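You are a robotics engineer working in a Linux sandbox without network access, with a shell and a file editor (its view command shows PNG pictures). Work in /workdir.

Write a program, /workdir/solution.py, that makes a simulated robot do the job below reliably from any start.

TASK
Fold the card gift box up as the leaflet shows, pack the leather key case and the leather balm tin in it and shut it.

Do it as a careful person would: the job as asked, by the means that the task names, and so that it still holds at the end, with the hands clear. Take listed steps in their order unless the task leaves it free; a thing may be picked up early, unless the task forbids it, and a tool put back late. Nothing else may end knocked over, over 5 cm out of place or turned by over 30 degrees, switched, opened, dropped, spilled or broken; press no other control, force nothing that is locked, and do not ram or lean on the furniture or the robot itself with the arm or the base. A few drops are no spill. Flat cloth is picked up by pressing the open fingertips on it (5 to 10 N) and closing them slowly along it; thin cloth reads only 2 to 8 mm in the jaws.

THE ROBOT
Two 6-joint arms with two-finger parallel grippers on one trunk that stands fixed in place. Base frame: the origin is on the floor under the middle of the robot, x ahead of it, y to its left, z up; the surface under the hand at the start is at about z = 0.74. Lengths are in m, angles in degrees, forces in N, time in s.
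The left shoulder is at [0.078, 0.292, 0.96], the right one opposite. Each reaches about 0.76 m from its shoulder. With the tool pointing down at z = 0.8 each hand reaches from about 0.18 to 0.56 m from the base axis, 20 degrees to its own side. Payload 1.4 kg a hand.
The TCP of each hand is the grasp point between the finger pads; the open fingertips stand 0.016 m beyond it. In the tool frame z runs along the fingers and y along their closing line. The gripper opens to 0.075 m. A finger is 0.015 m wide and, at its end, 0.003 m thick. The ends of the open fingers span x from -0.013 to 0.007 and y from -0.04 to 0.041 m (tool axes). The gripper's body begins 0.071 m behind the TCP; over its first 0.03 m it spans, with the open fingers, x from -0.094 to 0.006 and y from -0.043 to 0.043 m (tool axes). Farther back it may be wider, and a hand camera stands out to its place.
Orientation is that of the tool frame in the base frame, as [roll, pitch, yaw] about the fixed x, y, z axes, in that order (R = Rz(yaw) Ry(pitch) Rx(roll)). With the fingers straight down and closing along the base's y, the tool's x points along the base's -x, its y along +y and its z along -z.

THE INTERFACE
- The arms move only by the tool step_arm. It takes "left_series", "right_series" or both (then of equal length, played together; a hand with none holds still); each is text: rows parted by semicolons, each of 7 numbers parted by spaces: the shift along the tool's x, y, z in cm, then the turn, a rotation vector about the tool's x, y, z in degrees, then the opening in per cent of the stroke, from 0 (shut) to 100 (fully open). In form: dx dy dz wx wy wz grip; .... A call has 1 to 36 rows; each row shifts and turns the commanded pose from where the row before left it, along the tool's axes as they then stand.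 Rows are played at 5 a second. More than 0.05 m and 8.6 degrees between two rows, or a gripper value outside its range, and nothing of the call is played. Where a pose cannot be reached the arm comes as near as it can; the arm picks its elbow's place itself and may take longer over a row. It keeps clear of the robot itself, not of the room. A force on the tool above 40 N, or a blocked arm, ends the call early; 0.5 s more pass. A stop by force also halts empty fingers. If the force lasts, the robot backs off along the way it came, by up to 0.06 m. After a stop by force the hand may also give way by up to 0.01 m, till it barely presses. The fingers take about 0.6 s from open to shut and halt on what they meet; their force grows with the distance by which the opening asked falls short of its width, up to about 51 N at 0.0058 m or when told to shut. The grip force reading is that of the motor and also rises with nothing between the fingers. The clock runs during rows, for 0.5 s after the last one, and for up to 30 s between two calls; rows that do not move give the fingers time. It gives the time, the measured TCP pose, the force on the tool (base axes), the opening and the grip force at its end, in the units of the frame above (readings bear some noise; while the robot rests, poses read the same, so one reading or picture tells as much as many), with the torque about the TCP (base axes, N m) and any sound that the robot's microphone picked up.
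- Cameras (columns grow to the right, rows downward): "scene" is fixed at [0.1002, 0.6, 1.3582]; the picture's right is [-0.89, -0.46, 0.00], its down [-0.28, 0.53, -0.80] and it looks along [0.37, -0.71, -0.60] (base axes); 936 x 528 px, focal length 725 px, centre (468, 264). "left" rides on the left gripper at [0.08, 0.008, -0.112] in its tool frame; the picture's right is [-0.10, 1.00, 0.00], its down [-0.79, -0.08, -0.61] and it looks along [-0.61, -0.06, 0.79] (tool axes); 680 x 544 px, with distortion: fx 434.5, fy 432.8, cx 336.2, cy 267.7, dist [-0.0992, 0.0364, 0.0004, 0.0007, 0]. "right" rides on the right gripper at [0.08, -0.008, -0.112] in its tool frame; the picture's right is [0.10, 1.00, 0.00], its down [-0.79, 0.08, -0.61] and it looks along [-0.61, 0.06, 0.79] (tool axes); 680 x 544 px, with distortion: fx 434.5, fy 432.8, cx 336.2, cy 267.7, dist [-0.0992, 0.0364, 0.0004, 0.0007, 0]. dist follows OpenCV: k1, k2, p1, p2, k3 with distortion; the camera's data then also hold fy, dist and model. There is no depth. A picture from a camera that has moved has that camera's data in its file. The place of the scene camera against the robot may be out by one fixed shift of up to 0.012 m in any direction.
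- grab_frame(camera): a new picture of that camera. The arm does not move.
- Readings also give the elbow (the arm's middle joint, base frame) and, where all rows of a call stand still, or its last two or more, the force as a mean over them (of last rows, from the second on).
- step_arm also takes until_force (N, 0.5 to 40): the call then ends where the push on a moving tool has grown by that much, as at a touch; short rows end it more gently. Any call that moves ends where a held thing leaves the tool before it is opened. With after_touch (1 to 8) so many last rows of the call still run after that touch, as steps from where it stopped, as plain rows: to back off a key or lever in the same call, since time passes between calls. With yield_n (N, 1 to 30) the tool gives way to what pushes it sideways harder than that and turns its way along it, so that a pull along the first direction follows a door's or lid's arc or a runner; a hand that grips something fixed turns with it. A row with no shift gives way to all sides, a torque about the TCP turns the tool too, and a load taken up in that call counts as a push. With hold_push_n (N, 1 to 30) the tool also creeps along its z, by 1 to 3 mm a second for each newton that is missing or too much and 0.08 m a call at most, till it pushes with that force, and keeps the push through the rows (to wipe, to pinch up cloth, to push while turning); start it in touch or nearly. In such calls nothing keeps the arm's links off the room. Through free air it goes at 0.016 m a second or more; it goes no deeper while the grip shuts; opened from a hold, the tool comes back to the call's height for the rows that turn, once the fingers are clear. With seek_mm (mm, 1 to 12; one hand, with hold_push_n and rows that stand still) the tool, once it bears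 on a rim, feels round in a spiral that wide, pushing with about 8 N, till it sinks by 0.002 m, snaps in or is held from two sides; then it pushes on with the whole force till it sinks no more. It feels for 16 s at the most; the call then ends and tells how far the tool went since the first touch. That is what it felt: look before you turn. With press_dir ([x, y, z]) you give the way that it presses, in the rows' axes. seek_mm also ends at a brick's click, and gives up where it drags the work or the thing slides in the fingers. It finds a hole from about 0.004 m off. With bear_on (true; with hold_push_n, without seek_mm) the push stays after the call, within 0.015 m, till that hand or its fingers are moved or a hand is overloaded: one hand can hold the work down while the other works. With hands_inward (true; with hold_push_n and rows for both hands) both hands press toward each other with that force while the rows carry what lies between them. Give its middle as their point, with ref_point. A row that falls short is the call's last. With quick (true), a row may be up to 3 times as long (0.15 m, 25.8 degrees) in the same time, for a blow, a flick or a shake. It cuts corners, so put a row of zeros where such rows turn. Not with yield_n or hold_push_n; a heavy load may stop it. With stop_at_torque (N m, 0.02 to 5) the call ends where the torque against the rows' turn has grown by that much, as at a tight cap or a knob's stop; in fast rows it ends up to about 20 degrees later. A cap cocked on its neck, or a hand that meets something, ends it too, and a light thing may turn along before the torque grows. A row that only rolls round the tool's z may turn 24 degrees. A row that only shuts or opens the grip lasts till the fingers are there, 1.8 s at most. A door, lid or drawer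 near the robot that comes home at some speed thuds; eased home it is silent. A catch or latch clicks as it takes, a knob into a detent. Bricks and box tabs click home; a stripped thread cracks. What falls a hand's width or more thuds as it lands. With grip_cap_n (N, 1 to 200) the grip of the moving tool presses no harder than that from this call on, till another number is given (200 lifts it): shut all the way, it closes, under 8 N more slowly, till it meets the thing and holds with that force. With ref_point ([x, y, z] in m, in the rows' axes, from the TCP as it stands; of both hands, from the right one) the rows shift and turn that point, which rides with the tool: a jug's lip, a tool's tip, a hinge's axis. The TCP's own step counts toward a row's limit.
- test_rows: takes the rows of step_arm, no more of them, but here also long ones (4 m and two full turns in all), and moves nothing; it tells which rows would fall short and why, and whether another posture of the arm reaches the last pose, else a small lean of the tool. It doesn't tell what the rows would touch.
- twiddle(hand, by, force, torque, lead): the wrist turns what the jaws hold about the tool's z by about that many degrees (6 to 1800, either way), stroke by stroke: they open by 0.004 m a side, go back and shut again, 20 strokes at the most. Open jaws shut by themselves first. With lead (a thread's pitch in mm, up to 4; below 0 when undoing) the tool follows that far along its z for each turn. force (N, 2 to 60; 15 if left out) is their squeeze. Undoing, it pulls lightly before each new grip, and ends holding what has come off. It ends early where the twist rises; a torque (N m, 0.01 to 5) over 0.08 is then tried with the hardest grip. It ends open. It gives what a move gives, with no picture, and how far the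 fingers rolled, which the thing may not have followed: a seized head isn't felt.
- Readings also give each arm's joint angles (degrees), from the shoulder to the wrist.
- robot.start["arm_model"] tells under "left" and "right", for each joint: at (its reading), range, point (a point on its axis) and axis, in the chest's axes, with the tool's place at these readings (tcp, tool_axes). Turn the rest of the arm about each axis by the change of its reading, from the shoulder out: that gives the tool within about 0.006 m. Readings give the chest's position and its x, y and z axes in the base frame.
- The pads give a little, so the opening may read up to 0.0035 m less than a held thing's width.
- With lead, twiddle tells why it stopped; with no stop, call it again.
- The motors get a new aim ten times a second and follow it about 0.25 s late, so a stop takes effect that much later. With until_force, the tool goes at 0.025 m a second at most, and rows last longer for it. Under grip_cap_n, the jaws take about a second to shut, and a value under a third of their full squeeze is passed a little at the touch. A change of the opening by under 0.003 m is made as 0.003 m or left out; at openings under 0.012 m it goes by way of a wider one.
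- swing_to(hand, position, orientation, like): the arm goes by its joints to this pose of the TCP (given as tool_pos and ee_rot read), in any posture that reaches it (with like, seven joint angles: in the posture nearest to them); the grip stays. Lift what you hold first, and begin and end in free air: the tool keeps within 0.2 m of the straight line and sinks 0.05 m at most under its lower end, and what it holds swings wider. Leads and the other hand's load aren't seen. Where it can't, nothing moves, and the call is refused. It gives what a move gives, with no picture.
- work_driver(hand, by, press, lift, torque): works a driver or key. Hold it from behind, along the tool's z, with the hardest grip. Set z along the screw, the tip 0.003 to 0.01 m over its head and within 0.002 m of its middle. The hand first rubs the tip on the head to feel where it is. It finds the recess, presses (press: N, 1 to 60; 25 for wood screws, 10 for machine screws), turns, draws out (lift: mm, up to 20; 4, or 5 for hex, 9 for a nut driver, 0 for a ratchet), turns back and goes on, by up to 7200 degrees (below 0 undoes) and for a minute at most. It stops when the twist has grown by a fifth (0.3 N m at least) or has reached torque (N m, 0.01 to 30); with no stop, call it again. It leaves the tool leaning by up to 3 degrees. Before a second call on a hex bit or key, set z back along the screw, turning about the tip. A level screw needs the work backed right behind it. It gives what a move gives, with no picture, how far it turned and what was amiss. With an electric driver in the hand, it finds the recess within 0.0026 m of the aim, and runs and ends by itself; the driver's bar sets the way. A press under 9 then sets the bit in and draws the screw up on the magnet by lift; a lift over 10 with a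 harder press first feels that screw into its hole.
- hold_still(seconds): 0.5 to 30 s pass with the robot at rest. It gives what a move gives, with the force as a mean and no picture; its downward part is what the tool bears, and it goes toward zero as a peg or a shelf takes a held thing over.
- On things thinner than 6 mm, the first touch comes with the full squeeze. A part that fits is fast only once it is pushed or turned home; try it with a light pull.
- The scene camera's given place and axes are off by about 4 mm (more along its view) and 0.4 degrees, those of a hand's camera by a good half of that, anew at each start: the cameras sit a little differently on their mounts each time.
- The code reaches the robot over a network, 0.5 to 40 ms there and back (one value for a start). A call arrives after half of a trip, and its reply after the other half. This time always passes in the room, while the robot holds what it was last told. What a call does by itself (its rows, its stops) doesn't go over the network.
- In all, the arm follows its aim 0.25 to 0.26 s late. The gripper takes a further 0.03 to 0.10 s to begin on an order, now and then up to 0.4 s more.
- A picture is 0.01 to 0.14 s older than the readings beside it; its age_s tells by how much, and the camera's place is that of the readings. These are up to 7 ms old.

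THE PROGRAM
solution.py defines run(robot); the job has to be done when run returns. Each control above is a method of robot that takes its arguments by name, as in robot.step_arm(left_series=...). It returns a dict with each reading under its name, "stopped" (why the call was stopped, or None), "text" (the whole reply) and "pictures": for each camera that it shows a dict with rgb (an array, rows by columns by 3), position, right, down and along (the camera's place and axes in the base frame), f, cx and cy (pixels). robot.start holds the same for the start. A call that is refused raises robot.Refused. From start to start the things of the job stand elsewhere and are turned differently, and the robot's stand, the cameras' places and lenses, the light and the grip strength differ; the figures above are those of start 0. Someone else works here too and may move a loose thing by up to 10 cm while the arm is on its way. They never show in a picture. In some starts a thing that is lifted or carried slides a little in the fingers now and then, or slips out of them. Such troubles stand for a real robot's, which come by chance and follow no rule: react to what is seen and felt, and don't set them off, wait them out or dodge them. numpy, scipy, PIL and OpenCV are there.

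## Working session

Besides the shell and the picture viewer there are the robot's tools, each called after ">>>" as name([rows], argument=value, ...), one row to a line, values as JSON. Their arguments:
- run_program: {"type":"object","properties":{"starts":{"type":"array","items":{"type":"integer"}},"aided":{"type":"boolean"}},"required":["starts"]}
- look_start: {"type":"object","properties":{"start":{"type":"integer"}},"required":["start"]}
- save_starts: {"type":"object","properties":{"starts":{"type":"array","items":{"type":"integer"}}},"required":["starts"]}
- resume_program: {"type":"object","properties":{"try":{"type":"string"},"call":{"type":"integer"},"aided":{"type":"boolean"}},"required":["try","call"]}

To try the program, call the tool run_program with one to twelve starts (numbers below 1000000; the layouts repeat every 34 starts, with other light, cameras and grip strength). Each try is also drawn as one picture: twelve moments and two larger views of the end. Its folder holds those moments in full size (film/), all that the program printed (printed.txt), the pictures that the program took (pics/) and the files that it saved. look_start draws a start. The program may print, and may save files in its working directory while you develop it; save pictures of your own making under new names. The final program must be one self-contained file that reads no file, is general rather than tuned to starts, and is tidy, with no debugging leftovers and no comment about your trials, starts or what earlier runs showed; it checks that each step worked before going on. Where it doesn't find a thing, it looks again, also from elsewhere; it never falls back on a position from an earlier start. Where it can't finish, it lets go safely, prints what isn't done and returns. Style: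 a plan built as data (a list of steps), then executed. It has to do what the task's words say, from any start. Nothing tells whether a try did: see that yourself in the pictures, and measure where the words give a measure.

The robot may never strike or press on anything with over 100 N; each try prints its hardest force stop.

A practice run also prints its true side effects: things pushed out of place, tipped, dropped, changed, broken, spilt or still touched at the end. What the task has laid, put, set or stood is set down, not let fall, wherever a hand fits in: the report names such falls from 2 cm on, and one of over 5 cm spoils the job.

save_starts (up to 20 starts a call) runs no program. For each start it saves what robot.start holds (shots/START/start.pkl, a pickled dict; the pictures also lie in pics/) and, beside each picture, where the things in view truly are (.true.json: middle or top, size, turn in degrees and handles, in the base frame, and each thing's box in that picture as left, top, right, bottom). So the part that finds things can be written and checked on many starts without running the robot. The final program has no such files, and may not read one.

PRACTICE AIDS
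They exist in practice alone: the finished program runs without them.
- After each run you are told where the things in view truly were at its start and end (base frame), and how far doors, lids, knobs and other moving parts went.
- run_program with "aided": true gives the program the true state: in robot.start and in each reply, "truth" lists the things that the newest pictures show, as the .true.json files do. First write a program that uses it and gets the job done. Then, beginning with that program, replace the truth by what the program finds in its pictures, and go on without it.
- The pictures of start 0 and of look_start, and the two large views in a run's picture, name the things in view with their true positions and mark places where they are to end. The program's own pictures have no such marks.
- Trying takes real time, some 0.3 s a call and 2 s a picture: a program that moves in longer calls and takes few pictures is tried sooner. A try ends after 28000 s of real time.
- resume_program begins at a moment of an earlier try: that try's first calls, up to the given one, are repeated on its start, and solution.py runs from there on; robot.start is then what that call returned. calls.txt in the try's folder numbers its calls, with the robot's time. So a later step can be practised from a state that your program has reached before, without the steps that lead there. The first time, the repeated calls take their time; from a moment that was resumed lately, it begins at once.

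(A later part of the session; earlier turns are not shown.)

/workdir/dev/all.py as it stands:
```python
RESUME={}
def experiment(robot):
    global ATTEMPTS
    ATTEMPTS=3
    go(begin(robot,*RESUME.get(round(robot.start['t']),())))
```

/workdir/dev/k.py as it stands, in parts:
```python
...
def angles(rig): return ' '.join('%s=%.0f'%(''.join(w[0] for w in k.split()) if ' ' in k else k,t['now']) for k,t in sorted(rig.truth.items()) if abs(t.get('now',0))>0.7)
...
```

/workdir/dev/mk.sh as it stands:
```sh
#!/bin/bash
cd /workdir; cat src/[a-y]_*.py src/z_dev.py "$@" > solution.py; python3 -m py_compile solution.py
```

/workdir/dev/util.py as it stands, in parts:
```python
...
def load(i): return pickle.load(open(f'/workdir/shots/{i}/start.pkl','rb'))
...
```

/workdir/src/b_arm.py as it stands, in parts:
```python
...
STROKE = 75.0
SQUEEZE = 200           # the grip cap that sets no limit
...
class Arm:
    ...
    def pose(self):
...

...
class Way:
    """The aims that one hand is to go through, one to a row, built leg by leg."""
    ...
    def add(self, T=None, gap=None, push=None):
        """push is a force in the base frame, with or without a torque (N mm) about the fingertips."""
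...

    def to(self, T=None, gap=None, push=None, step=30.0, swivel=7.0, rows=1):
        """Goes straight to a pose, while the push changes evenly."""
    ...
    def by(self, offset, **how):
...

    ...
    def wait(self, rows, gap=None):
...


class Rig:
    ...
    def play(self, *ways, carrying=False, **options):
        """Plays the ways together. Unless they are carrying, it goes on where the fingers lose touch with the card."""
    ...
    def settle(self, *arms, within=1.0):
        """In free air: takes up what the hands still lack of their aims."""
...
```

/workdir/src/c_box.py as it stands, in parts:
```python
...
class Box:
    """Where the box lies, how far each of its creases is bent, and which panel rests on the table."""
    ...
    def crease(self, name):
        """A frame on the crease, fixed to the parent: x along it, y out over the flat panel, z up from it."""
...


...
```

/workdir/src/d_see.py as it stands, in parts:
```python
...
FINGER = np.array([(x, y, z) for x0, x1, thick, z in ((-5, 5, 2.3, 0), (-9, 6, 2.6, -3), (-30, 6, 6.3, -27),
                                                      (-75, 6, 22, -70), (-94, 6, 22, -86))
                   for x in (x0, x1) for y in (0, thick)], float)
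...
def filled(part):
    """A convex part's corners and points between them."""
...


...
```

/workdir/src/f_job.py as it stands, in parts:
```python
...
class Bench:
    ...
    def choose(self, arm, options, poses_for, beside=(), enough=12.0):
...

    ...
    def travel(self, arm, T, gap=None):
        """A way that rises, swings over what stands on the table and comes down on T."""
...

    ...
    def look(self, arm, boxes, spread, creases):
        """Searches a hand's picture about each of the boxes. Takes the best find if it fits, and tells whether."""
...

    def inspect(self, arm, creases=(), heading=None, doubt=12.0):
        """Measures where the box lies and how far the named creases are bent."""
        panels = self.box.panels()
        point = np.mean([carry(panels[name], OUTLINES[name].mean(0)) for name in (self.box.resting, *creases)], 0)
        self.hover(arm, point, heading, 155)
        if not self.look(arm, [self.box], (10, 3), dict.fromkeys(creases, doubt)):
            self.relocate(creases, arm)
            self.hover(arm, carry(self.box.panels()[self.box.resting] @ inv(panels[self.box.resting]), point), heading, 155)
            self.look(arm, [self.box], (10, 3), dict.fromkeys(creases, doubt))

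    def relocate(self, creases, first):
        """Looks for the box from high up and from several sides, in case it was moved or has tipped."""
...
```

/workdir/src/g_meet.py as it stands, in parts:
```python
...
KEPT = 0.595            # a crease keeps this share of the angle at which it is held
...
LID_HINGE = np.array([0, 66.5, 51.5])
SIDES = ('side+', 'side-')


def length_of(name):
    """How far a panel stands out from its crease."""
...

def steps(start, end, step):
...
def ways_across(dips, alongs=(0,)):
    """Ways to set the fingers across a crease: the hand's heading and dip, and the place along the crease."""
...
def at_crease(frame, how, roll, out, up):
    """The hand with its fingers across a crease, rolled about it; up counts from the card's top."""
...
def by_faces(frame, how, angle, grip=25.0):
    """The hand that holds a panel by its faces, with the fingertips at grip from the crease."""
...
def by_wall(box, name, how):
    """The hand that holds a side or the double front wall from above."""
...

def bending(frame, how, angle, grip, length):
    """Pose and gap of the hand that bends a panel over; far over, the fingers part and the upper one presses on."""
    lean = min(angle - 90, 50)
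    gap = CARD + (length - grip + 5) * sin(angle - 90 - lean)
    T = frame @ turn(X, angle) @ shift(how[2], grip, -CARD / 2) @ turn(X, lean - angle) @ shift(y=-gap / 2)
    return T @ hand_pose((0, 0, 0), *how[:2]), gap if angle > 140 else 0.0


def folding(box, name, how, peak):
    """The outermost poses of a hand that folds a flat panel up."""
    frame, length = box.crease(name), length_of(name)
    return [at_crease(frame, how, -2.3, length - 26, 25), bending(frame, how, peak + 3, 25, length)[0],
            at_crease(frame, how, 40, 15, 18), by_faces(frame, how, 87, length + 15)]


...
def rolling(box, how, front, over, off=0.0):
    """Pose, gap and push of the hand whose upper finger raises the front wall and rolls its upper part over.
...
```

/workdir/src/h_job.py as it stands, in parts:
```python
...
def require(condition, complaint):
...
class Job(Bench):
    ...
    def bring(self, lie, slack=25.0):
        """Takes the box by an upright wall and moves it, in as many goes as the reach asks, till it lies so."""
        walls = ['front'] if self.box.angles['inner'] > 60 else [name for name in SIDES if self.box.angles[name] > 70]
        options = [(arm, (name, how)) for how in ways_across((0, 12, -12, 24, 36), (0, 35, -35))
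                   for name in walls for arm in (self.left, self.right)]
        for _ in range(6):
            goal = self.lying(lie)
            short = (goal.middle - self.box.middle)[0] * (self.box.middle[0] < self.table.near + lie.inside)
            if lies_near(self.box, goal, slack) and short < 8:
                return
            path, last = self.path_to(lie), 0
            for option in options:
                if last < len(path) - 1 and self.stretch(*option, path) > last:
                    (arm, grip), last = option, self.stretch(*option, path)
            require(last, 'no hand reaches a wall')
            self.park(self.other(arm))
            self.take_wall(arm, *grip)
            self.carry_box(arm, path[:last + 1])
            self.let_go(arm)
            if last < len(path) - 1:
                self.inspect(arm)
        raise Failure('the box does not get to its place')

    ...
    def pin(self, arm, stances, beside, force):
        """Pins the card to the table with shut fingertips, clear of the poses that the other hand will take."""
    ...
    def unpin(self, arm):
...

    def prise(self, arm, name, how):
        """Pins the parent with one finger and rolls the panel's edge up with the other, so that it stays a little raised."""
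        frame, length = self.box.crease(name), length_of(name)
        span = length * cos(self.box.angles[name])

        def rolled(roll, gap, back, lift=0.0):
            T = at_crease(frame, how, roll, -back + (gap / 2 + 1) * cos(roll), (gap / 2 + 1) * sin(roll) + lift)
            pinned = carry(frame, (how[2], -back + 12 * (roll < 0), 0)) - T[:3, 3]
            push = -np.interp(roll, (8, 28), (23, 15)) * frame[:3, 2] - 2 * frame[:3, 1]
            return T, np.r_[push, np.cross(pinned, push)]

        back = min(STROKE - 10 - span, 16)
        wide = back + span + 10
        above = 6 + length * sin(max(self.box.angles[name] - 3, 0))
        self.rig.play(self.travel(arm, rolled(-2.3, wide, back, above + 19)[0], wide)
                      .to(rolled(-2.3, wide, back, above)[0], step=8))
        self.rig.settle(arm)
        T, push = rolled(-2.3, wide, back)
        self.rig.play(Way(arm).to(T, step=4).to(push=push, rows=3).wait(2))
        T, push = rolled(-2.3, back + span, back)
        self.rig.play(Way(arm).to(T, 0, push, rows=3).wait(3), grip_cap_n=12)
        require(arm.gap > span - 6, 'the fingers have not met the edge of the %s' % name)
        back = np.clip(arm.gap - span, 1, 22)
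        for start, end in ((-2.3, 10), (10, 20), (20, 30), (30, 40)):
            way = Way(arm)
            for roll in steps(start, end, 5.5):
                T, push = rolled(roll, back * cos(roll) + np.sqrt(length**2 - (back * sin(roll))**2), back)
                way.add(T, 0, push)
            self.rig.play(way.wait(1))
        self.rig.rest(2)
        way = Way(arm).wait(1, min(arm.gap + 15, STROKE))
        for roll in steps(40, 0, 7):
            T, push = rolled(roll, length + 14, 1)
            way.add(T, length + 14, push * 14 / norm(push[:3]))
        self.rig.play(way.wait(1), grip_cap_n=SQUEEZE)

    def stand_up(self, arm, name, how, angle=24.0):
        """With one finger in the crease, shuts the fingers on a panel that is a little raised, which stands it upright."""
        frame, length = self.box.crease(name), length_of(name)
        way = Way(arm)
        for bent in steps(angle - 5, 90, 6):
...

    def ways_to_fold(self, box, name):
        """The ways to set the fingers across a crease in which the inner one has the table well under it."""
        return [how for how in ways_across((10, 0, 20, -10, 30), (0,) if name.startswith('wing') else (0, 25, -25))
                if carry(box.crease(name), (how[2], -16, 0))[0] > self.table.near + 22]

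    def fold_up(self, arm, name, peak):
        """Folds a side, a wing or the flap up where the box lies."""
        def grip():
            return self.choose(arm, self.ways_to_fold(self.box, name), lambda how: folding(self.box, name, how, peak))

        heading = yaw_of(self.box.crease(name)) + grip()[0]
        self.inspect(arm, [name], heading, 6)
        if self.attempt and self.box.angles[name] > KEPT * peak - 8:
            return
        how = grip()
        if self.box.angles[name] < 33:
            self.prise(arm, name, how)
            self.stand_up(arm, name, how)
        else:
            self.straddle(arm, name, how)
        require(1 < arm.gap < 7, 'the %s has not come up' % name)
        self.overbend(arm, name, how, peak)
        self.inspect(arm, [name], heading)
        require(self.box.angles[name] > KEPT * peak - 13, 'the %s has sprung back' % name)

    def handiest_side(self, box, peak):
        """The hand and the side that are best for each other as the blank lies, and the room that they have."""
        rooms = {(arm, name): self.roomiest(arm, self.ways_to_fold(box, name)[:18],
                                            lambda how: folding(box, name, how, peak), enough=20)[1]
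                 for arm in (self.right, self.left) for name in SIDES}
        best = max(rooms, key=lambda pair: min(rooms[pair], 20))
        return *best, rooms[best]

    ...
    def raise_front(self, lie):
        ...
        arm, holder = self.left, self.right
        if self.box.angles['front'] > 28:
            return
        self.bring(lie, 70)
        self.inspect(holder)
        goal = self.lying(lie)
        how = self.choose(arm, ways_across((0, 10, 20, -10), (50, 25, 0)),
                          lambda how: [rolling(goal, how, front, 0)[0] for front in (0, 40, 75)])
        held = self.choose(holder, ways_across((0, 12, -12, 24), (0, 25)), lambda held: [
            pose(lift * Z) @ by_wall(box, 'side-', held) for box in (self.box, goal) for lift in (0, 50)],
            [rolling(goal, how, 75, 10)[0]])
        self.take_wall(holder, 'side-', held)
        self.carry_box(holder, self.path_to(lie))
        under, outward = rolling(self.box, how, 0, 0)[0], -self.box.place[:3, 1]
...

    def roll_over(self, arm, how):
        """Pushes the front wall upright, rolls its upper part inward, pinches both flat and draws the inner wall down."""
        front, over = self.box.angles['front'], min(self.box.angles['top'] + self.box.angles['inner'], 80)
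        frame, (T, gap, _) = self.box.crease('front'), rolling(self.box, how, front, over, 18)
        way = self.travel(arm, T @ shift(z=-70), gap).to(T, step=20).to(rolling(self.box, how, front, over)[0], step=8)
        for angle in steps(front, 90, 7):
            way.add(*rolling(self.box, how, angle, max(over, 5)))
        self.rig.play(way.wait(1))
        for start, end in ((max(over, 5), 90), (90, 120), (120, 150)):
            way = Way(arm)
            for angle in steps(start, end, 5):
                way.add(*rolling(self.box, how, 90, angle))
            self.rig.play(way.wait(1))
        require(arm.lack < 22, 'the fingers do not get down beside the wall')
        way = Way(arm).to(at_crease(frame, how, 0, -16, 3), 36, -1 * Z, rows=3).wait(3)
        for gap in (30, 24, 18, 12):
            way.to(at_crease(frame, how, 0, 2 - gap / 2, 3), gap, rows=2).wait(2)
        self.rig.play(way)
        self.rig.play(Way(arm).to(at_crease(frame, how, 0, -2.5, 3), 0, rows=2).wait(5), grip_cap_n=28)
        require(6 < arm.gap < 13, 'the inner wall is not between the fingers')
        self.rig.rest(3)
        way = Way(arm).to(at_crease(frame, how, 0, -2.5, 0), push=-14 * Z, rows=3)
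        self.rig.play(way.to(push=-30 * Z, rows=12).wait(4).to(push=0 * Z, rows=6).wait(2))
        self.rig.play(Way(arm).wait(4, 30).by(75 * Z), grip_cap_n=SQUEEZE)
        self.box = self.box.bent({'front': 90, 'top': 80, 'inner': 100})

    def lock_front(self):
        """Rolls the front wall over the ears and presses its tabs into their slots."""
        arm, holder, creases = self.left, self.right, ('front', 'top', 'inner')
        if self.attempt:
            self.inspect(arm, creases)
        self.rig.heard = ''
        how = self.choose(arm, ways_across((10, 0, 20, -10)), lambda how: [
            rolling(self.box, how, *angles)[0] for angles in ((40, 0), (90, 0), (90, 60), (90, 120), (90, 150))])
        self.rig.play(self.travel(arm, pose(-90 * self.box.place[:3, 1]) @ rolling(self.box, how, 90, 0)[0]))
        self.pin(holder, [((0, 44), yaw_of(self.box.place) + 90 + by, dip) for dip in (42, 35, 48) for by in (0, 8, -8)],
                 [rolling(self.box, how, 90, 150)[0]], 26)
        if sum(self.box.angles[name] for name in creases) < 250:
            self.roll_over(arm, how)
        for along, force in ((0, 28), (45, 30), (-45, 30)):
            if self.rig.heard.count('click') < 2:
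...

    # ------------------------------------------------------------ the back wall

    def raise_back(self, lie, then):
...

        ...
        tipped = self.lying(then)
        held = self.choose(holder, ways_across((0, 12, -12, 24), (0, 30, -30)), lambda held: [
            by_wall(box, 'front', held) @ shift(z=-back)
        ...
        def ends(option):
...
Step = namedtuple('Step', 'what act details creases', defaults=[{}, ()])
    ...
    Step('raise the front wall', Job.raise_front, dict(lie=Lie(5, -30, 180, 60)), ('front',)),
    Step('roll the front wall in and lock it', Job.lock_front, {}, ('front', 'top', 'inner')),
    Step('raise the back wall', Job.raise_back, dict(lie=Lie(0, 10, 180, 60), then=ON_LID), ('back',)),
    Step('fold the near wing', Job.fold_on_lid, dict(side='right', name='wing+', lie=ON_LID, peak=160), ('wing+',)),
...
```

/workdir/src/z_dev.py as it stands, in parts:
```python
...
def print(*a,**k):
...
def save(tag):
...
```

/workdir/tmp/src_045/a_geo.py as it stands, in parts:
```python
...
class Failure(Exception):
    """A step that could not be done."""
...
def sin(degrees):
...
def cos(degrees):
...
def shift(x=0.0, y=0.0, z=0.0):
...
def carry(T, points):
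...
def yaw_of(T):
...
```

```bash
cd /workdir; for s in 0 26 23 9; do echo == $s; awk '/STEP roll/{p=1} p{print} p&&/PRINT/{exit}' runs/049_start$s/log.txt | cut -c1-200; done
```

```text
== 0
STEP roll the front wall in and lock it call 180 t=421 02:25:55
   chose lock_front:6 L (180, 10, 0) room 63
  181 lock_front:8 L[3 -184 74] a[-2 0 1] F[0 0 2] g75.0/0 | 403 -29 180  
   chose pin:2 R ((0, 44), -89, 48) room 3
  182 pin:5 R[-1 43 12] a[1 1 1] F[4 2 2] g0.0/39 | 403 -29 180  
  184 pin:7 R[-20 52 0] a[20 -8 5] F[3 0 25] g0.0/39 | 403 -29 180  
  185 roll_over:7 L[2 -89 76] a[-1 -1 -1] F[2 -3 0] g59.4/0 | 403 -29 180 fr=90 to=4 in=4 fe-=90 
  186 roll_over:12 L[3 -51 49] a[-2 -3 -2] F[2 -2 6] g50.5/2 | 403 -29 180 fr=92 to=55 in=22 fe+=103 fe-=103 
  187 roll_over:12 L[3 -50 45] a[-2 1 -12] F[3 -5 12] g41.6/0 | 403 -29 180 to=43 in=53 fe+=100 fe-=101 
  188 roll_over:12 L[3 -52 30] a[-2 0 -16] F[3 -3 10] g33.5/2 | 403 -29 180 to=38 in=94 s+=84 fe+=92 s-=84 fe-=92 
   STOP 189 stopped in row 9 (left hand): the held thing left the tool; the commanded pose is now the measured one
  190 roll_over:17 L[-1 -63 10] a[1 -1 -4] F[-1 1 2] g11.4/4 | 404 -30 180 to=55 in=121 s+=88 fe+=90 s-=88 fe-=90 be-=112 
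  191 roll_over:18 L[-1 -64 9] a[2 -1 -4] F[-2 2 2] g8.5/29 | 404 -30 180 to=58 
  193 roll_over:22 L[-1 -65 9] a[2 -1 -7] F[1 0 5] g8.5/30 | 404 -30 180 to=60 in=119 
  194 roll_over:23 L[-1 -63 77] a[1 -2 1] F[-4 4 -1] g29.5/0 | 404 -30 180 fr=52 to=34 in=71 s+=82 fe+=88 s-=82 fe-=88 
  195 lock_front:16 L[1 -63 66] a[0 0 2] F[5 -3 0] g0.0/40 | 404 -30 180  
  199 lock_front:18 L[1 -62 97] a[0 -1 -1] F[8 -6 -1] g0.0/39 | 404 -30 180 fr=47 
  200 lock_front:16 L[-43 -62 68] a[-1 -1 0] F[5 -3 0] g0.0/39 | 404 -30 180  
  202 lock_front:18 L[-44 -64 93] a[0 1 3] F[3 -1 -3] g0.0/39 | 404 -30 180  
  203 lock_front:16 L[43 -62 67] a[3 -1 1] F[-5 3 0] g0.0/39 | 404 -30 180 in=74 
  207 lock_front:18 L[45 -62 98] a[1 0 -2] F[0 -1 -1] g0.0/40 | 404 -30 180 fr=45 in=71 
  208 unpin:1 R[2 105 54] a[-2 -6 1] F[-4 0 -2] g0.0/39 | 404 -30 180 be-=91 
PRINT Trying to roll the front wall in and lock it: the tabs have not clicked home
== 26
STEP roll the front wall in and lock it call 208 t=502 02:29:00
   chose lock_front:6 L (180, 10, 0) room 63
  209 lock_front:8 L[7 -180 74] a[-1 0 1] F[-2 0 1] g74.5/0 | 403 -28 179  
   chose pin:2 R ((0, 44), 269, 48) room 3
  210 pin:5 R[4 50 12] a[-1 -2 2] F[2 2 2] g0.0/40 | 403 -28 179  
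  214 pin:7 R[3 54 -1] a[0 -6 6] F[0 1 21] g0.0/40 | 403 -28 179  
  215 roll_over:7 L[5 -85 77] a[-1 -1 -2] F[2 -3 1] g60.4/0 | 403 -28 179 fr=90 to=6 in=5 fe-=91 
  216 roll_over:12 L[6 -50 49] a[-2 0 -2] F[2 -3 7] g50.2/1 | 403 -28 179 to=58 in=18 fe+=104 fe-=104 
  217 roll_over:12 L[6 -48 46] a[-2 3 -12] F[4 -6 11] g40.7/1 | 403 -28 179 to=50 in=46 s+=84 fe+=102 fe-=102 
  218 roll_over:12 L[7 -51 16] a[-3 3 -2] F[0 -2 5] g33.4/2 | 403 -28 179 to=58 in=89 s+=87 fe+=92 s-=87 fe-=92 
  219 roll_over:17 L[5 -61 9] a[-1 3 -3] F[-3 3 1] g11.0/3 | 403 -28 179 to=56 in=120 fe+=90 fe-=90 
  220 roll_over:18 L[6 -62 9] a[-1 2 -3] F[-3 2 2] g8.4/33 | 403 -28 179 to=58 
  222 roll_over:22 L[5 -62 8] a[-1 2 -5] F[0 0 4] g8.4/32 | 403 -28 179 to=60 
  223 roll_over:23 L[4 -59 77] a[0 -1 1] F[2 -2 -1] g30.4/0 | 403 -28 179 fr=52 to=34 in=71 s+=82 fe+=88 s-=82 fe-=88 
  224 lock_front:16 L[6 -59 67] a[-2 1 1] F[6 -4 0] g0.0/36 | 403 -28 179  
  226 lock_front:18 L[3 -58 98] a[1 0 -3] F[4 -3 -2] g0.0/36 | 403 -28 179 fr=47 
  227 lock_front:16 L[-36 -61 68] a[-4 2 -1] F[8 -5 -1] g0.0/35 | 403 -28 179  
  231 lock_front:18 L[-42 -56 99] a[2 -2 -4] F[-1 0 -1] g0.0/36 | 403 -28 179 fr=42 
  232 lock_front:16 L[51 -59 70] a[-2 1 -3] F[-6 4 -1] g0.0/36 | 403 -28 179  
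  236 lock_front:18 L[51 -59 95] a[-2 1 0] F[1 0 -1] g0.0/36 | 403 -28 179 fr=16 to=30 in=67 s+=72 fe+=72 
  237 unpin:1 R[1 101 55] a[1 2 0] F[1 -1 -2] g0.0/40 | 403 -28 180  
PRINT Trying to roll the front wall in and lock it: the tabs have not clicked home
== 23
STEP roll the front wall in and lock it call 179 t=417 02:26:30
   chose lock_front:6 L (180, 10, 0) room 63
  180 lock_front:8 L[5 -182 72] a[-2 -1 3] F[3 0 5] g75.0/0 | 383 -28 180  
   chose pin:2 R ((0, 44), -89, 48) room 3
  181 pin:5 R[-1 47 11] a[1 -1 2] F[3 2 2] g0.0/38 | 383 -28 180  
  183 pin:7 R[-6 51 -2] a[6 -5 7] F[0 -1 23] g0.0/37 | 383 -28 180  
  184 roll_over:7 L[3 -86 75] a[-1 -3 0] F[2 -2 1] g60.5/0 | 383 -28 180 fr=90 to=6 in=5 s-=79 fe-=91 
  185 roll_over:12 L[3 -51 50] a[-1 -2 -3] F[2 -3 8] g50.3/1 | 383 -28 180 fr=92 to=59 in=16 fe+=108 s-=82 fe-=108 
  186 roll_over:12 L[3 -48 47] a[-1 0 -14] F[3 -6 12] g41.0/2 | 383 -28 180 to=50 in=42 s+=84 s-=83 fe-=106 
  187 roll_over:12 L[3 -49 46] a[-1 -2 -31] F[5 -6 17] g35.0/9 | 383 -28 180 to=26 in=82 fe+=101 fe-=100 
PRINT Trying to roll the front wall in and lock it: the fingers do not get down beside the wall
== 9
STEP roll the front wall in and lock it call 203 t=481 02:28:01
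   chose lock_front:6 L (180, 10, 0) room 63
  204 lock_front:8 L[-1 -186 72] a[0 0 3] F[0 1 1] g74.9/0 | 402 -30 180  
   chose pin:2 R ((0, 44), 269, 48) room 3
  205 pin:5 R[2 43 12] a[-2 -1 1] F[4 2 3] g0.0/36 | 402 -30 180  
  207 pin:7 R[-4 47 -1] a[4 -5 7] F[0 -1 23] g0.0/37 | 402 -30 180  
  208 roll_over:7 L[1 -90 75] a[-2 -2 0] F[4 -2 0] g60.1/0 | 402 -30 180 fr=90 to=4 in=4 fe-=90 
  209 roll_over:12 L[1 -55 49] a[-2 -1 -2] F[3 -2 7] g51.1/1 | 402 -30 180 fr=92 to=57 in=17 fe+=104 fe-=105 
  210 roll_over:12 L[0 -51 47] a[-1 0 -13] F[3 -5 11] g40.2/0 | 402 -30 180 to=55 in=37 s-=84 
  211 roll_over:12 L[0 -52 45] a[-1 -2 -31] F[4 -5 15] g33.9/5 | 402 -30 180 to=37 in=71 fe+=100 fe-=100 
PRINT Trying to roll the front wall in and lock it: the fingers do not get down beside the wall
```

```bash
cd /workdir; ls runs/049_start0/film runs/035_start9/film; python3 -c "
from PIL import Image
import glob
f=sorted(glob.glob('runs/035_start9/film/*'));print(Image.open(f[0]).size)
a=Image.open('start0/pics/000_scene.png').crop((330,0,730,330)).resize((1000,825),Image.LANCZOS)
import numpy as np
b=np.array(a.convert('RGB')).astype(float);b=255*(b/255)**0.55
Image.fromarray(b.astype('uint8')).save('tmp/grip.png')"
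```

```text
runs/035_start9/film:
00_398s.png
01_398s.png
02_398s.png
03_420s.png
04_420s.png
05_420s.png
06_420s.png
07_420s.png
08_420s.png
09_427s.png
10_427s.png
11_427s.png

runs/049_start0/film:
00_0s.png
01_29s.png
02_62s.png
03_88s.png
04_111s.png
05_146s.png
06_195s.png
07_249s.png
08_318s.png
09_397s.png
10_493s.png
11_595s.png
(640, 400)
```

View /workdir/tmp/grip.png

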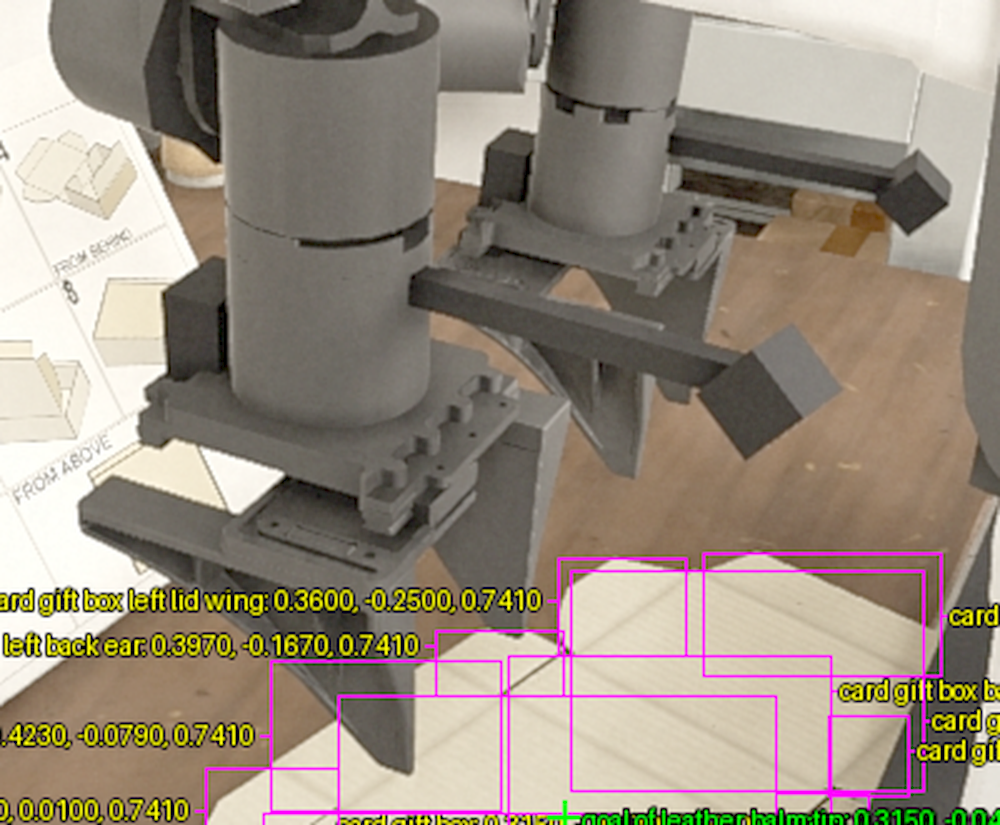

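```bash
cd /workdir; cp -r src tmp/src_049; python3 - <<'EOF'
import re
p='src/h_job.py';s=open(p).read()
a=s.index('    def prise(self, arm, name, how):');b=s.index('    def ways_to_fold(self, box, name):')
s=s[:a]+'''    def prise(self, arm, name, how):
        """Pins the parent with one finger and rolls the panel's edge up with the other, so that it stays a little raised."""
        def rolled(roll, gap, lift=0.0):
            T = at_crease(frame, how, roll, -back + (gap / 2 + 1) * cos(roll), (gap / 2 + 1) * sin(roll) + lift)
            pinned, push = carry(frame, (how[2], -back + 12 * (roll < 0), 0)) - T[:3, 3], -frame[:3, 1:3] @ (2, 26)
            return T, np.r_[push, np.cross(pinned, push)]

        frame, length, angle = self.box.crease(name), length_of(name), self.box.angles[name]
        back = min(STROKE - 10 - length, 16)
        wide, above = back + length + 10, 6 + length * sin(angle)
        self.rig.play(self.travel(arm, rolled(-2.3, wide, above + 19)[0], wide).to(rolled(-2.3, wide, above)[0], step=8))
        self.rig.settle(arm)
        T, push = rolled(-2.3, wide)
        self.rig.play(Way(arm).to(T, step=4).to(push=push, rows=3).wait(2))
        for _ in range(2):
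            T, push = rolled(-2.3, back + length * cos(angle))
            self.rig.play(Way(arm).to(T, 0, push, rows=3).wait(3), grip_cap_n=13)
            if arm.gap < length - 4:
                break
            back = np.clip(arm.gap - length * cos(angle), 1, 22)
            way, wide = Way(arm), min(back + length + 8, STROKE)
            for roll in steps(-2.3, 20, 4):
                T, push = rolled(roll, back * cos(roll) + np.sqrt(length**2 - (back * sin(roll))**2))
                way.add(T, 0, push)
            self.rig.play(way.wait(6))
            angle = 0.45 * (angle + 27)
            if arm.gap < length - 8:
                break
            way = Way(arm)
            for roll in (20, 20, 15, 9, 3, -2.3):
                T, push = rolled(roll, wide)
                way.add(T, wide, push)
            self.rig.play(way.wait(1))
        self.rig.play(Way(arm).to(gap=arm.gap + 6, push=0 * Z, rows=4).by(30 * Z), grip_cap_n=SQUEEZE)
        self.box = self.box.bent({name: angle})

    def stand_up(self, arm, name, how):
        """Shuts the fingers on a raised panel: its edge stays on the outer finger while the inner one climbs it."""
        def astride(bent, lift=0.0):
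            climbed = length - bite / sin(min(bent, max(angle, 65)))
            gap = (length - climbed) * cos(bent)
            return at_crease(frame, how, 0, climbed * cos(bent) + gap / 2, climbed * sin(bent) + lift), gap

        frame, length, angle = self.box.crease(name), length_of(name), self.box.angles[name]
        bite = min(length * sin(angle), 17)
        T, gap = astride(angle)
        self.rig.play(self.travel(arm, astride(angle, bite + 12)[0], min(gap + 28, STROKE)))
        self.rig.settle(arm, within=1.5)
        way = Way(arm).to(T, step=8).to(push=-8 * frame[:3, 2] * (bite < 17), rows=2).to(gap=gap, rows=2)
        for bent in steps(angle, 90, 6):
            T, gap = astride(bent)
            way.add(T, max(gap - 5, 0), -7 * frame[:3, 2])
        self.rig.play(way.to(gap=0, rows=2).to(push=-3 * frame[:3, 2], rows=2).wait(2))
        require(1 < arm.gap < 6, 'the %s has not come up' % name)

    def overbend(self, arm, name, how, peak):
        """Holds an upright panel so far over that it springs back to where it is wanted."""
        frame, length, rest = self.box.crease(name), length_of(name), max(KEPT * peak, 87)
        grip = np.clip(carry(inv(frame), arm.pose[:3, 3])[2], length - 24, length - 8)
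        way = Way(arm).to(by_faces(frame, how, 90, grip), rows=2).wait(2)
        for bent in steps(90, peak + 2, 6):
            way.add(*bending(frame, how, bent, grip, length), -np.interp(bent - 90 - MOST_LEAN, (0, 8), (5, 11)) * frame[:3, 2])
        self.rig.play(way.wait(2))
        self.rig.rest(5)
        way = Way(arm)
        for bent in steps(peak + 2, rest, 6):
            way.add(*bending(frame, how, bent, grip, length), -2 * frame[:3, 2])
        self.rig.play(way.wait(1).to(gap=45, push=0 * Z, rows=3).to(by_faces(frame, how, rest, length + 15)))
        self.box = self.box.bent({name: KEPT * peak})

'''+s[b:]
a=s.index("        if self.attempt and self.box.angles[name] > KEPT * peak - 8:");b=s.index('    def handiest_side(')
s=s[:a]+'''        if self.attempt and self.box.angles[name] > KEPT * peak - 6:
            return
        for _ in range(3):
            if self.box.angles[name] < 15:
                self.prise(arm, name, grip())
                self.inspect(arm, [name], heading, 6)
        require(self.box.angles[name] > 11, 'the edge of the %s does not lift' % name)
        how = grip()
        self.stand_up(arm, name, how)
        self.overbend(arm, name, how, peak)
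        self.inspect(arm, [name], heading)
        require(self.box.angles[name] > KEPT * peak - 9, 'the %s has sprung back' % name)

'''+s[b:]
s=s.replace('''        options = [(arm, (name, how)) for how in ways_across((0, 12, -12, 24, 36), (0, 35, -35))
                   for name in walls for arm in (self.left, self.right)]''','''        options = [(arm, (name, how)) for how in ways_across((0, 12, -12, 24, 36), (0, 15, -15, 35, -35))
                   for name in walls if fits_in(name, how) for arm in (self.left, self.right)]''')
s=s.replace('''        held = self.choose(holder, ways_across((0, 12, -12, 24), (0, 25)), lambda held: [''','''        holds = [held for held in ways_across((0, 12, -12, 24), (0, 15, 30)) if fits_in('side-', held)]
        held = self.choose(holder, holds, lambda held: [''')
a=s.index('    def roll_over(self, arm, how):');b=s.index('    # ------------------------------------------------------------ the back wall')
s=s[:a]+'''    def roll_over(self, arm, how):
        """Pushes the front wall upright, rolls its upper part inward and shuts the fingers on both."""
        front, over = self.box.angles['front'], min(self.box.angles['top'] + self.box.angles['inner'], 95)
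        frame, (T, gap, _) = self.box.crease('front'), rolling(self.box, how, front, over, 18)
        way = self.travel(arm, T @ shift(z=-70), gap).to(T, step=20).to(rolling(self.box, how, front, over)[0], step=8)
        for angle in steps(front, 90, 7):
            way.add(*rolling(self.box, how, angle, max(over, 5)))
        self.rig.play(way.wait(1))
        for start, end in ((max(over, 5), 100), (100, 125), (125, 150)):
            way = Way(arm)
            for angle in steps(start, end, 5):
                way.add(*rolling(self.box, how, 90, angle))
            self.box = self.box.bent({'front': 52, 'top': 0.3 * end, 'inner': 0.25 * end})
            self.rig.play(way.wait(1))
        require(arm.lack < 22, 'the fingers do not get down beside the wall')
        way = Way(arm).to(at_crease(frame, how, 0, -16, 5), 36, -1 * Z, rows=3).wait(3)
        for gap in (30, 24, 18, 12):
            way.to(at_crease(frame, how, 0, 2 - gap / 2, 5), gap, rows=2).wait(2)
        self.box = self.box.bent({'top': 45, 'inner': 65})
        self.rig.play(way)

    def draw_down(self, arm, how):
        """Pinches the double wall and strokes down it, which draws the tabs into their slots."""
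        frame = self.box.crease('front')
        for stroke in range(3):
            if stroke:
                self.rig.play(Way(arm).to(push=0 * Z, rows=3).to(at_crease(frame, how, 0, -3.5, 25), 14, rows=3).wait(2))
            self.rig.play(Way(arm).wait(6, 0), grip_cap_n=28)
            require(6 < arm.gap < 13, 'the inner wall is not between the fingers')
            way = Way(arm).to(at_crease(frame, how, 0, -2.5, 6), push=-14 * Z, rows=3)
            self.rig.play(way.to(push=-30 * Z, rows=10).wait(6))
            self.rig.play(Way(arm).to(push=-12 * Z, rows=3).wait(4, 14))
            if 'click' in self.rig.heard:
                break
        self.rig.play(Way(arm).to(push=0 * Z, rows=3).wait(6, 0))
        self.rig.play(Way(arm).wait(4, 30).by(75 * Z), grip_cap_n=SQUEEZE)

    def roll_front(self):
        """One hand pins the base while the other rolls the front wall over the ears, till its tabs hold it."""
        arm, holder = self.left, self.right
        if self.attempt:
            self.inspect(arm, FRONT, alike=[ROLLED_IN])
        else:
            self.rig.heard = ''
        if self.box.angles['front'] < 75:
            how = self.choose(arm, ways_across((10, 0, 20, -10)), lambda how: [
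                rolling(self.box, how, *angles)[0] for angles in ((40, 0), (90, 0), (90, 60), (90, 120), (90, 150))])
            self.rig.play(self.travel(arm, pose(-90 * self.box.place[:3, 1]) @ rolling(self.box, how, 90, 0)[0]))
            self.pin(holder, [((0, 49), yaw_of(self.box.place) + 90 + by, dip) for dip in (42, 38, 45) for by in (0, 8, -8)],
                     [rolling(self.box, how, 90, 150)[0]], 26)
            self.roll_over(arm, how)
            self.draw_down(arm, how)
            self.unpin(holder)
            self.inspect(arm, ['front'], alike=[ROLLED_IN])
        require(self.box.angles['front'] > 75, 'the front wall has sprung open')
        self.box = self.box.bent(ROLLED_IN)

    def lock_front(self):
        """Presses the front wall's tabs home."""
        arm, frame = self.left, self.box.crease('front')
        for along in (0, 45, -45):
            how = self.choose(arm, ways_across((0, 10, 20), [along]), lambda how: [at_crease(frame, how, 0, -4.5, 54)])
            T = at_crease(frame, how, 0, -4.5, 54)
            self.rig.play(self.travel(arm, pose(12 * Z) @ T, 0).wait(2))
            self.rig.settle(arm)
            self.rig.play(Way(arm).to(T, rows=3).to(push=-28 * Z, rows=10).wait(3).to(push=0 * Z, rows=4).by(40 * Z))
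            if self.rig.heard.count('click') >= 2:
                return
        raise Failure('the tabs have not clicked home')

'''+s[b:]
s=s.replace('''    Step('roll the front wall in and lock it', Job.lock_front, {}, ('front', 'top', 'inner')),
''','''    Step('roll the front wall over the ears', Job.roll_front, {}, ('front',)),
    Step('press its tabs home', Job.lock_front),
''')
s=s.replace('''        held = self.choose(holder, ways_across((0, 12, -12, 24), (0, 30, -30)), lambda held: [''','''        holds = [held for held in ways_across((0, 12, -12, 24), (0, 30, -30)) if fits_in('front', held)]
        held = self.choose(holder, holds, lambda held: [''')
open(p,'w').write(s)

p='src/g_meet.py';s=open(p).read()
s=s.replace('''SIDES = ('side+', 'side-')
''','''MOST_LEAN = 61.0        # of a hand that bends a panel over
SIDES, FRONT = ('side+', 'side-'), ('front', 'top', 'inner')
ROLLED_IN = dict.fromkeys(FRONT + SIDES + ('front ear+', 'front ear-'), 90.0)
''')
s=s.replace("    lean = min(angle - 90, 50)\n","    lean = min(angle - 90, MOST_LEAN)\n").replace("gap if angle > 140 else 0.0","gap if angle > 91 + MOST_LEAN else 0.0")
s=s.replace('''    return [at_crease(frame, how, -2.3, length - 26, 25), bending(frame, how, peak + 3, 25, length)[0],
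            at_crease(frame, how, 40, 15, 18), by_faces(frame, how, 87, length + 15)]''','''    return [at_crease(frame, how, -2.3, length - 26, 25), bending(frame, how, peak + 2, length - 18, length)[0],
            at_crease(frame, how, 20, 17, 11), by_faces(frame, how, 87, length + 15)]''')
s=s.replace('''def bending(frame''','''def fits_in(name, how):
    """Whether the inner finger of a hand that holds a wall so stays clear of the panels at the wall's ends."""
    box = Box(np.eye(4), ROLLED_IN)
    x, _, z = carry(inv(box.crease(name)) @ by_wall(box, name, how), filled(FINGER)).T
    return abs(x[z < 58]).max() < (76 if name == 'front' else 54)


def bending(frame''')
open(p,'w').write(s)

p='src/f_job.py';s=open(p).read()
s=s.replace('''    def inspect(self, arm, creases=(), heading=None, doubt=12.0):
        """Measures where the box lies and how far the named creases are bent."""''','''    def inspect(self, arm, creases=(), heading=None, doubt=12.0, alike=()):
        """Measures where the box lies and how far the named creases are bent; alike lists other likely sets of angles."""''')
s=s.replace('''        if not self.look(arm, [self.box], (10, 3), dict.fromkeys(creases, doubt)):
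            self.relocate(creases, arm)''','''        if not self.look(arm, [self.box.bent(angles) for angles in ({}, *alike)], (10, 3), dict.fromkeys(creases, doubt)):
            self.relocate(creases, arm)''')
open(p,'w').write(s)
EOF
cat dev/dry.sh; cat dev/dry.py | head -120; cat dev/ev.py; cat dev/show.py
```

```text
#!/bin/bash
cd /workdir; L=${@:-$(seq 0 33)}; echo $L | tr ' ' '\n' | xargs -P2 -I{} sh -c 'python3 dev/fake.py {} > /tmp/fake_{}.txt 2>&1'
for i in $L; do grep -v 'settle:' /tmp/fake_$i.txt | tail -n +2 | sed -E "s/!! [0-9]+ /!! /; s/, [0-9]+, [0-9]+\)/)/g; s/^ +//; s/$/ @$i/"; done | python3 -c "
import sys,collections,re
D=collections.OrderedDict()
for l in sys.stdin:
    t,n=l.strip().rsplit('@',1);m=re.search(r'\((-?\d+)(?=\)|, .(left|right))|room (-?\d+)',t);v=m and(m[1] or m[3])
    k=t if not m else t[:m.start()]+t[m.end():];D.setdefault(k,[]).append(n+(':'+v if v else ''))
for k,v in D.items(): print(k[:130],' '.join(v[:12]),'...%d'%len(v) if len(v)>12 else '')"
"""ev.py RUNGLOB [reps]: the tracker on saved views, from the saved prior and from disturbed ones."""
exec(open('/workdir/dev/load.py').read())
from multiprocessing import Pool
SH={(''.join(w[0] for w in n.split())+n[-1] if ' ' in n else n[0]+n[-1] if n[-1] in '+-' else n[:2]):n for n in list(PANELS)[1:]}
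def cases(pat):
    out=[]
    for d in sorted(x for p in pat.split(',') for x in glob.glob('/workdir/runs/'+p+'*')):
        seen=set()
        for l in open(d+'/log.txt'):
            if ' look ' in l and 'err' in l:
                n=int(l.split()[0]);f='%s/views/%03d.pkl'%(d,n)
                if n in seen or not os.path.exists(f) or float(re.findall(r' m(\d\S*)',l)[-1])>.3: continue
                seen.add(n);out.append((f,[SH[s] for s in re.findall(r'(\S+)=',l.split('|')[0])]))
    return out
def one(job):
    f,creases,rep=job;v,t,p,d=loadview(f)
    if not d.get('table'): return None
    sil=Silhouette(v,Table(*d['table']),d['things']);rng=np.random.default_rng(rep)
    if rep: p=p.at(t.place@shift(*rng.normal(0,7,2))@turn(Z,rng.normal(0,2.5)),t.resting).bent({n:max(t.angles[n]+rng.normal(0,9),0) for n in creases})
    t0=time.process_time();b=track_box(v,sil,p,(10,3),dict.fromkeys(creases,12.));b=getattr(b,'box',b);t0=time.process_time()-t0
    m=np.array((0,190*(t.resting=='back'),0));e=carry(inv(t.place)@b.place,m)[:2]-m[:2]
    return f[14:-4].replace('/views/',':'),rep,e,wrap(yaw_of(b.place)-yaw_of(t.place)),{n:round(b.angles[n]-t.angles[n]) for n in creases},sil.misfit(b),t0
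if __name__=='__main__':
    cv2.setNumThreads(1);reps=int(sys.argv[2]) if len(sys.argv)>2 else 1
    R=[r for r in Pool(2).map(one,[(f,c,k) for f,c in cases(sys.argv[1]) for k in range(reps)],1) if r]
    bad=[r for r in R if norm(r[2])>5 or abs(r[3])>1.5 or max(map(abs,r[4].values()),default=0)>8 or r[5]>.01]
    for r in bad: print(r[0],r[1],np.round(r[2]),'%.1f'%r[3],r[4],'m%.3f'%r[5])
    print(len(R),'looks',len(bad),'bad; median err %.1f, time %.1f s'%(np.median([norm(r[2]) for r in R]),np.mean([r[6] for r in R])))
"""show.py out.png view.pkl...: pictures with the true box's edges."""
exec(open('/workdir/dev/load.py').read())
ims=[]
for f in sys.argv[2:]:
    v,t,p,d=loadview(f);im=overlay(v,t or p);cv2.putText(im,f[5:].replace('views/',''),(5,20),0,.6,(255,255,255),2);ims.append(im)
while len(ims)%2 and len(ims)>1: ims.append(ims[0]*0)
cv2.imwrite(sys.argv[1],np.vstack([np.hstack(ims[i:i+2]) for i in range(0,len(ims),2)]))cat: dev/dry.py: No such file or directory
```

```bash
cd /workdir; cat dev/fake.py; dev/mk.sh dev/all.py; time dev/dry.sh
```

```text
"""Dry run of solution.py with a kinematic stand-in for the robot: finds crashes and unreachable plans."""
import sys,os,pickle,numpy as np,time
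N=int(sys.argv[1]);os.makedirs('/tmp/fake/%d'%N,exist_ok=True);os.chdir('/tmp/fake/%d'%N)
G={};exec(compile(open('/workdir/solution.py').read(),'solution.py','exec'),G);globals().update({k:v for k,v in G.items() if k[0]!='_'})
from scipy.spatial.transform import Rotation as Rot
D=pickle.load(open('/workdir/tmp/lay.pkl','rb'))[N]
class Fake:
    class Refused(Exception): pass
    def __init__(s,n):
        s.start=pickle.load(open(f'/workdir/shots/{n}/start.pkl','rb'));s.T={k:read_pose(s.start,k)@shift(z=-15) for k in('left','right')};s.g=dict(left=75,right=75);s.t=0;s.text=''
    def reply(s):
        r=dict(text=s.text,stopped=None,t=s.t);s.text=''
        for k,T in s.T.items(): r.update({k+'_tool_pos':T[:3,3]/1000,k+'_ee_rot':Rot.from_matrix(T[:3,:3]).as_euler('xyz',degrees=True),k+'_ft_force':[0,0,0],k+'_finger_gap':s.g[k]/1000,k+'_grip_force':0,k+'_joint angles':[0]*7})
        return r
    def step_arm(s,**k):
        J=G['JOB'];f=sys._getframe();names=[]
        while f: names.append(f.f_code.co_name);f=f.f_back
        for side in s.T:
            if side+'_series' in k:
                rows=k[side+'_series'].split(';');assert len(rows)<=36
                s.g[side]=max(float(rows[-1].split()[6])*.75,50 if 'take' in names else 8.6 if 'roll_over' in names else 60 if 'prise' in names else 2.5);a=J.rig.arms[side];s.T[side]=link_poses(side,a.goal)[-1]@shift(z=-15)
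        if 'lock_front' in names and 'roll_over' not in names and len(rows)>18 and J.box.angles['inner']>60: s.text='click, click'
        s.t+=len(rows)*.2+.5;return s.reply()
    def hold_still(s,seconds): s.t+=seconds;return s.reply()
Dev.look=lambda self,*a: True
def survey(self):
    self.view=lambda arm:None;self.overview();del self.view
    n,l,lx,ly,lyaw=D['table'];self.table=Table(n,max(l,430),on_table(lx,ly,lyaw));self.box=Box(box_at(*D['box']));self.things={k:on_table(*v) for k,v in D['things'].items()}
    if len(sys.argv)>3:
        for arm in(self.right,self.left):
            self.park(self.other(arm))
            for i,T in enumerate(self.survey_poses(arm)): self.rig.play((Way(arm).swing(T) if i else self.travel(arm,T,75)).wait(2))
PLAN[0]=PLAN[0]._replace(act=survey)
def find(self,name,height=0): self.hover(self.left,self.things[name][:3,3]);return self.things[name]
Dev.find=find;G['ATTEMPTS']=1;G['_print']=lambda *a,**k: k and __builtins__.print(*a,**k)
def checked(self,*ways,**o):
    J=G['JOB'];n=max(len(w.aims) for w in ways);worst=(99,);near=(99,);jump=0
    for i in range(n):
        P={a.side:a.aim for a in self.arms.values()};P.update({w.arm.side:w.aims[min(i,len(w.aims)-1)] for w in ways if w.aims})
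        for w in ways:
            worst=min(worst,(round(J.room(w.arm,P[w.arm.side].pose,P[w.arm.side].gap)),w.arm.side,i,n))
        if norm((P['left'].pose-P['right'].pose)[:3,3])<350: near=min(near,(round(between_arms(P['left'].pose,P['right'].pose)),i,n))
    if worst[0]<1 or near[0]<0:
        f=sys._getframe(1);log('   !!',self.robot.calls,'%s:%d<%s'%(f.f_code.co_name,f.f_lineno-f.f_code.co_firstlineno,f.f_back.f_code.co_name),worst if worst[0]<1 else '',near if near[0]<0 else '')
    return G['_play'](self,*ways,**o)
Rig.play=checked
G['run'](Fake(N))
L=open('log.txt').read().split('\n');step=''
if len(sys.argv)>2 and sys.argv[2]=='v': __builtins__.print('\n'.join(L))
else:
    out=[]
    for l in L:
        if l.startswith('STEP'): step=l[5:].split(' call')[0];t=l.split('t=')[1].split()[0]
        elif l and not l.startswith('   TEXT') and l!='DONE' and not('chose' in l and int(l.split()[-1])>=6): out.append('   [%s] %s'%(step,l.strip()))
    __builtins__.print('\n'.join(['%d t=%s'%(N,t)]+out))
[fold one side up] PRINT Trying to fold one side up: there is no room to fold a side  0 0 0 1 1 1 4 4 4 6 6 6 ...57
[fold one side up] GAVE UP fold one side up  0 1 4 6 7 10 13 14 15 17 18 23 ...19
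[roll the front wall over the ears] PRINT Trying to roll the front wall over the ears: the inner wall is not between the fingers  2 2 2 3 3 3 5 5 5 8 8 8 ...45
[roll the front wall over the ears] GAVE UP roll the front wall over the ears  2 3 5 8 9 11 12 16 19 20 21 22 ...15
real	2m5.407s
user	4m5.320s
sys	0m1.229s
```

```bash
cd /workdir; sed -i "s/8.6 if 'roll_over' in names/8.6 if 'draw_down' in names/; s/if 'lock_front' in names and 'roll_over' not in names and len(rows)>18 and J.box.angles\['inner'\]>60/if 'lock_front' in names and len(rows)>18/; s/^Dev.look=lambda self,\*a: True/def _look(self,arm,boxes,*a): self.box=boxes[-1] if len(boxes)>1 and boxes[-1].resting==boxes[0].resting else self.box;return True\nDev.look=_look/" dev/fake.py; cat tmp/r4.py | head -30; cat dev/load.py; python3 -c "
import pickle
D=pickle.load(open('tmp/lay.pkl','rb'))
for n in range(34): print(n,[round(v) for v in D[n]['table']],[round(v) for v in D[n]['box']])"
```

```text
exec(open('/workdir/tmp/r3.py').read().split("if __name__")[0].replace("print(sorted","(sorted"))
A=dict.fromkeys(('front','top','inner')+SIDES+FRONT_EARS+BACK_EARS,90.)|{'back':42}
for n in (27,10,0):
  j=job(n);j.box=j.box.bent(A);print('layout',n)
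  for yaw in (135,145,155):
    for y in (-60,):
        for inside in ((85,100) if n else (100,)):
            b=j.lying(Lie(-10,y,yaw,inside,'back'));row=[]
            for arm,name,peak in((j.right,'wing+',160),(j.right,'wing-',160),(j.left,'flap',104)):
                opts=[h for h in ways_across((10,0,20,-10,30,-20),(0,) if name[0]=='w' else (0,25,-25)) if carry(b.crease(name),(h[2],-16,0))[0]>j.table.near+25]
                o,r=j.roomiest(arm,opts,lambda how:folding(b,name,how,peak),enough=12)
                row.append('%s pin %d %s %.0f'%(name,carry(b.crease(name),(0,-16,0))[0]-j.table.near,o,r))
            print(yaw,y,inside,' | '.join(row))
import pickle,json,glob,os,sys,time
for _f in sorted(glob.glob('/workdir/src/[a-y]_*.py')): exec(compile(open(_f).read(),_f,'exec'))
np.set_printoptions(precision=2, suppress=True, linewidth=170)
def loadpic(base):
    p=json.load(open(base+'.json')); p['rgb']=cv2.imread(base+'.png')[:,:,::-1].copy(); return p
def overlay(view,box,camera=None,im=None):
    im=view.rgb[...,::-1].copy() if im is None else im
    im[(view.hidden>0)&(cv2.erode(view.hidden,np.ones((3,3),np.uint8))==0)]=(255,0,255)
    e=visible_edges(view,box,view.camera if camera is None else camera)
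    for p,b in zip(e.pixels,e.bare): cv2.circle(im,tuple(int(round(v*16)) for v in p),14,(0,255,0) if b else (255,80,0),-1,cv2.LINE_AA,4)
    return im
def loadview(f):
    d=pickle.load(open(f,'rb'));w=d['view'];v=View(dict(rgb=w['rgb'],f=w['focal'][0],fy=w['focal'][1],cx=w['centre'][0]+.5,cy=w['centre'][1]+.5,dist=w['distortion']),w['camera']);v.hidden=w['hidden']
    return v,(Box(*d['true']) if d.get('true') else None),(Box(*d['prior']) if d['prior'] else None),d
0 [184, 344, 616, -68, -8] [315, -47, 164]
1 [236, 164, 632, -180, -10] [355, -43, 174]
2 [272, 548, 692, -184, 2] [433, -108, 141]
3 [188, 448, 592, -128, 2] [349, -44, -152]
4 [320, 232, 716, -248, 14] [479, -181, 177]
5 [280, 436, 668, -212, 4] [455, -190, -179]
6 [332, 248, 756, -256, 8] [493, -204, -149]
7 [192, 596, 612, -40, 18] [377, -43, -177]
8 [228, 504, 608, -72, 4] [407, -38, -170]
9 [284, 376, 684, -64, -4] [448, -58, 148]
10 [348, 444, 760, -84, -14] [483, 36, -177]
11 [232, 408, 672, -20, -14] [439, 47, -161]
12 [292, 640, 692, -4, 4] [437, -6, 168]
13 [288, 600, 688, -152, 6] [479, -77, -177]
14 [216, 464, 592, -152, 2] [431, -70, -174]
15 [232, 164, 640, -44, 12] [460, -148, -153]
16 [204, 596, 596, -52, 4] [350, -60, 157]
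17 [276, 564, 660, -32, 0] [435, -8, 175]
18 [280, 396, 720, -32, 14] [475, -43, -175]
19 [276, 260, 680, -92, 2] [429, -101, -150]
20 [192, 276, 572, -228, 2] [326, -162, 147]
21 [256, 544, 644, -68, -6] [390, -143, 158]
22 [284, 232, 676, -276, -8] [458, -222, -155]
23 [180, 652, 616, -64, 18] [363, -88, 9]
24 [340, 220, 736, -268, -10] [500, -179, -156]
25 [328, 316, 752, -116, 16] [490, -78, 150]
26 [344, 176, 728, -168, -6] [467, -198, -12]
27 [384, 412, 800, -152, -14] [520, -66, 163]
28 [216, 464, 636, -160, -6] [472, -182, 174]
29 [280, 116, 672, -240, -2] [470, -132, -159]
30 [228, 452, 620, -264, -2] [457, -190, 178]
31 [340, 396, 768, -156, -14] [534, -169, 173]
32 [176, 616, 612, -68, 8] [344, -29, -177]
33 [340, 532, 704, 0, 10] [495, -111, -174]
```

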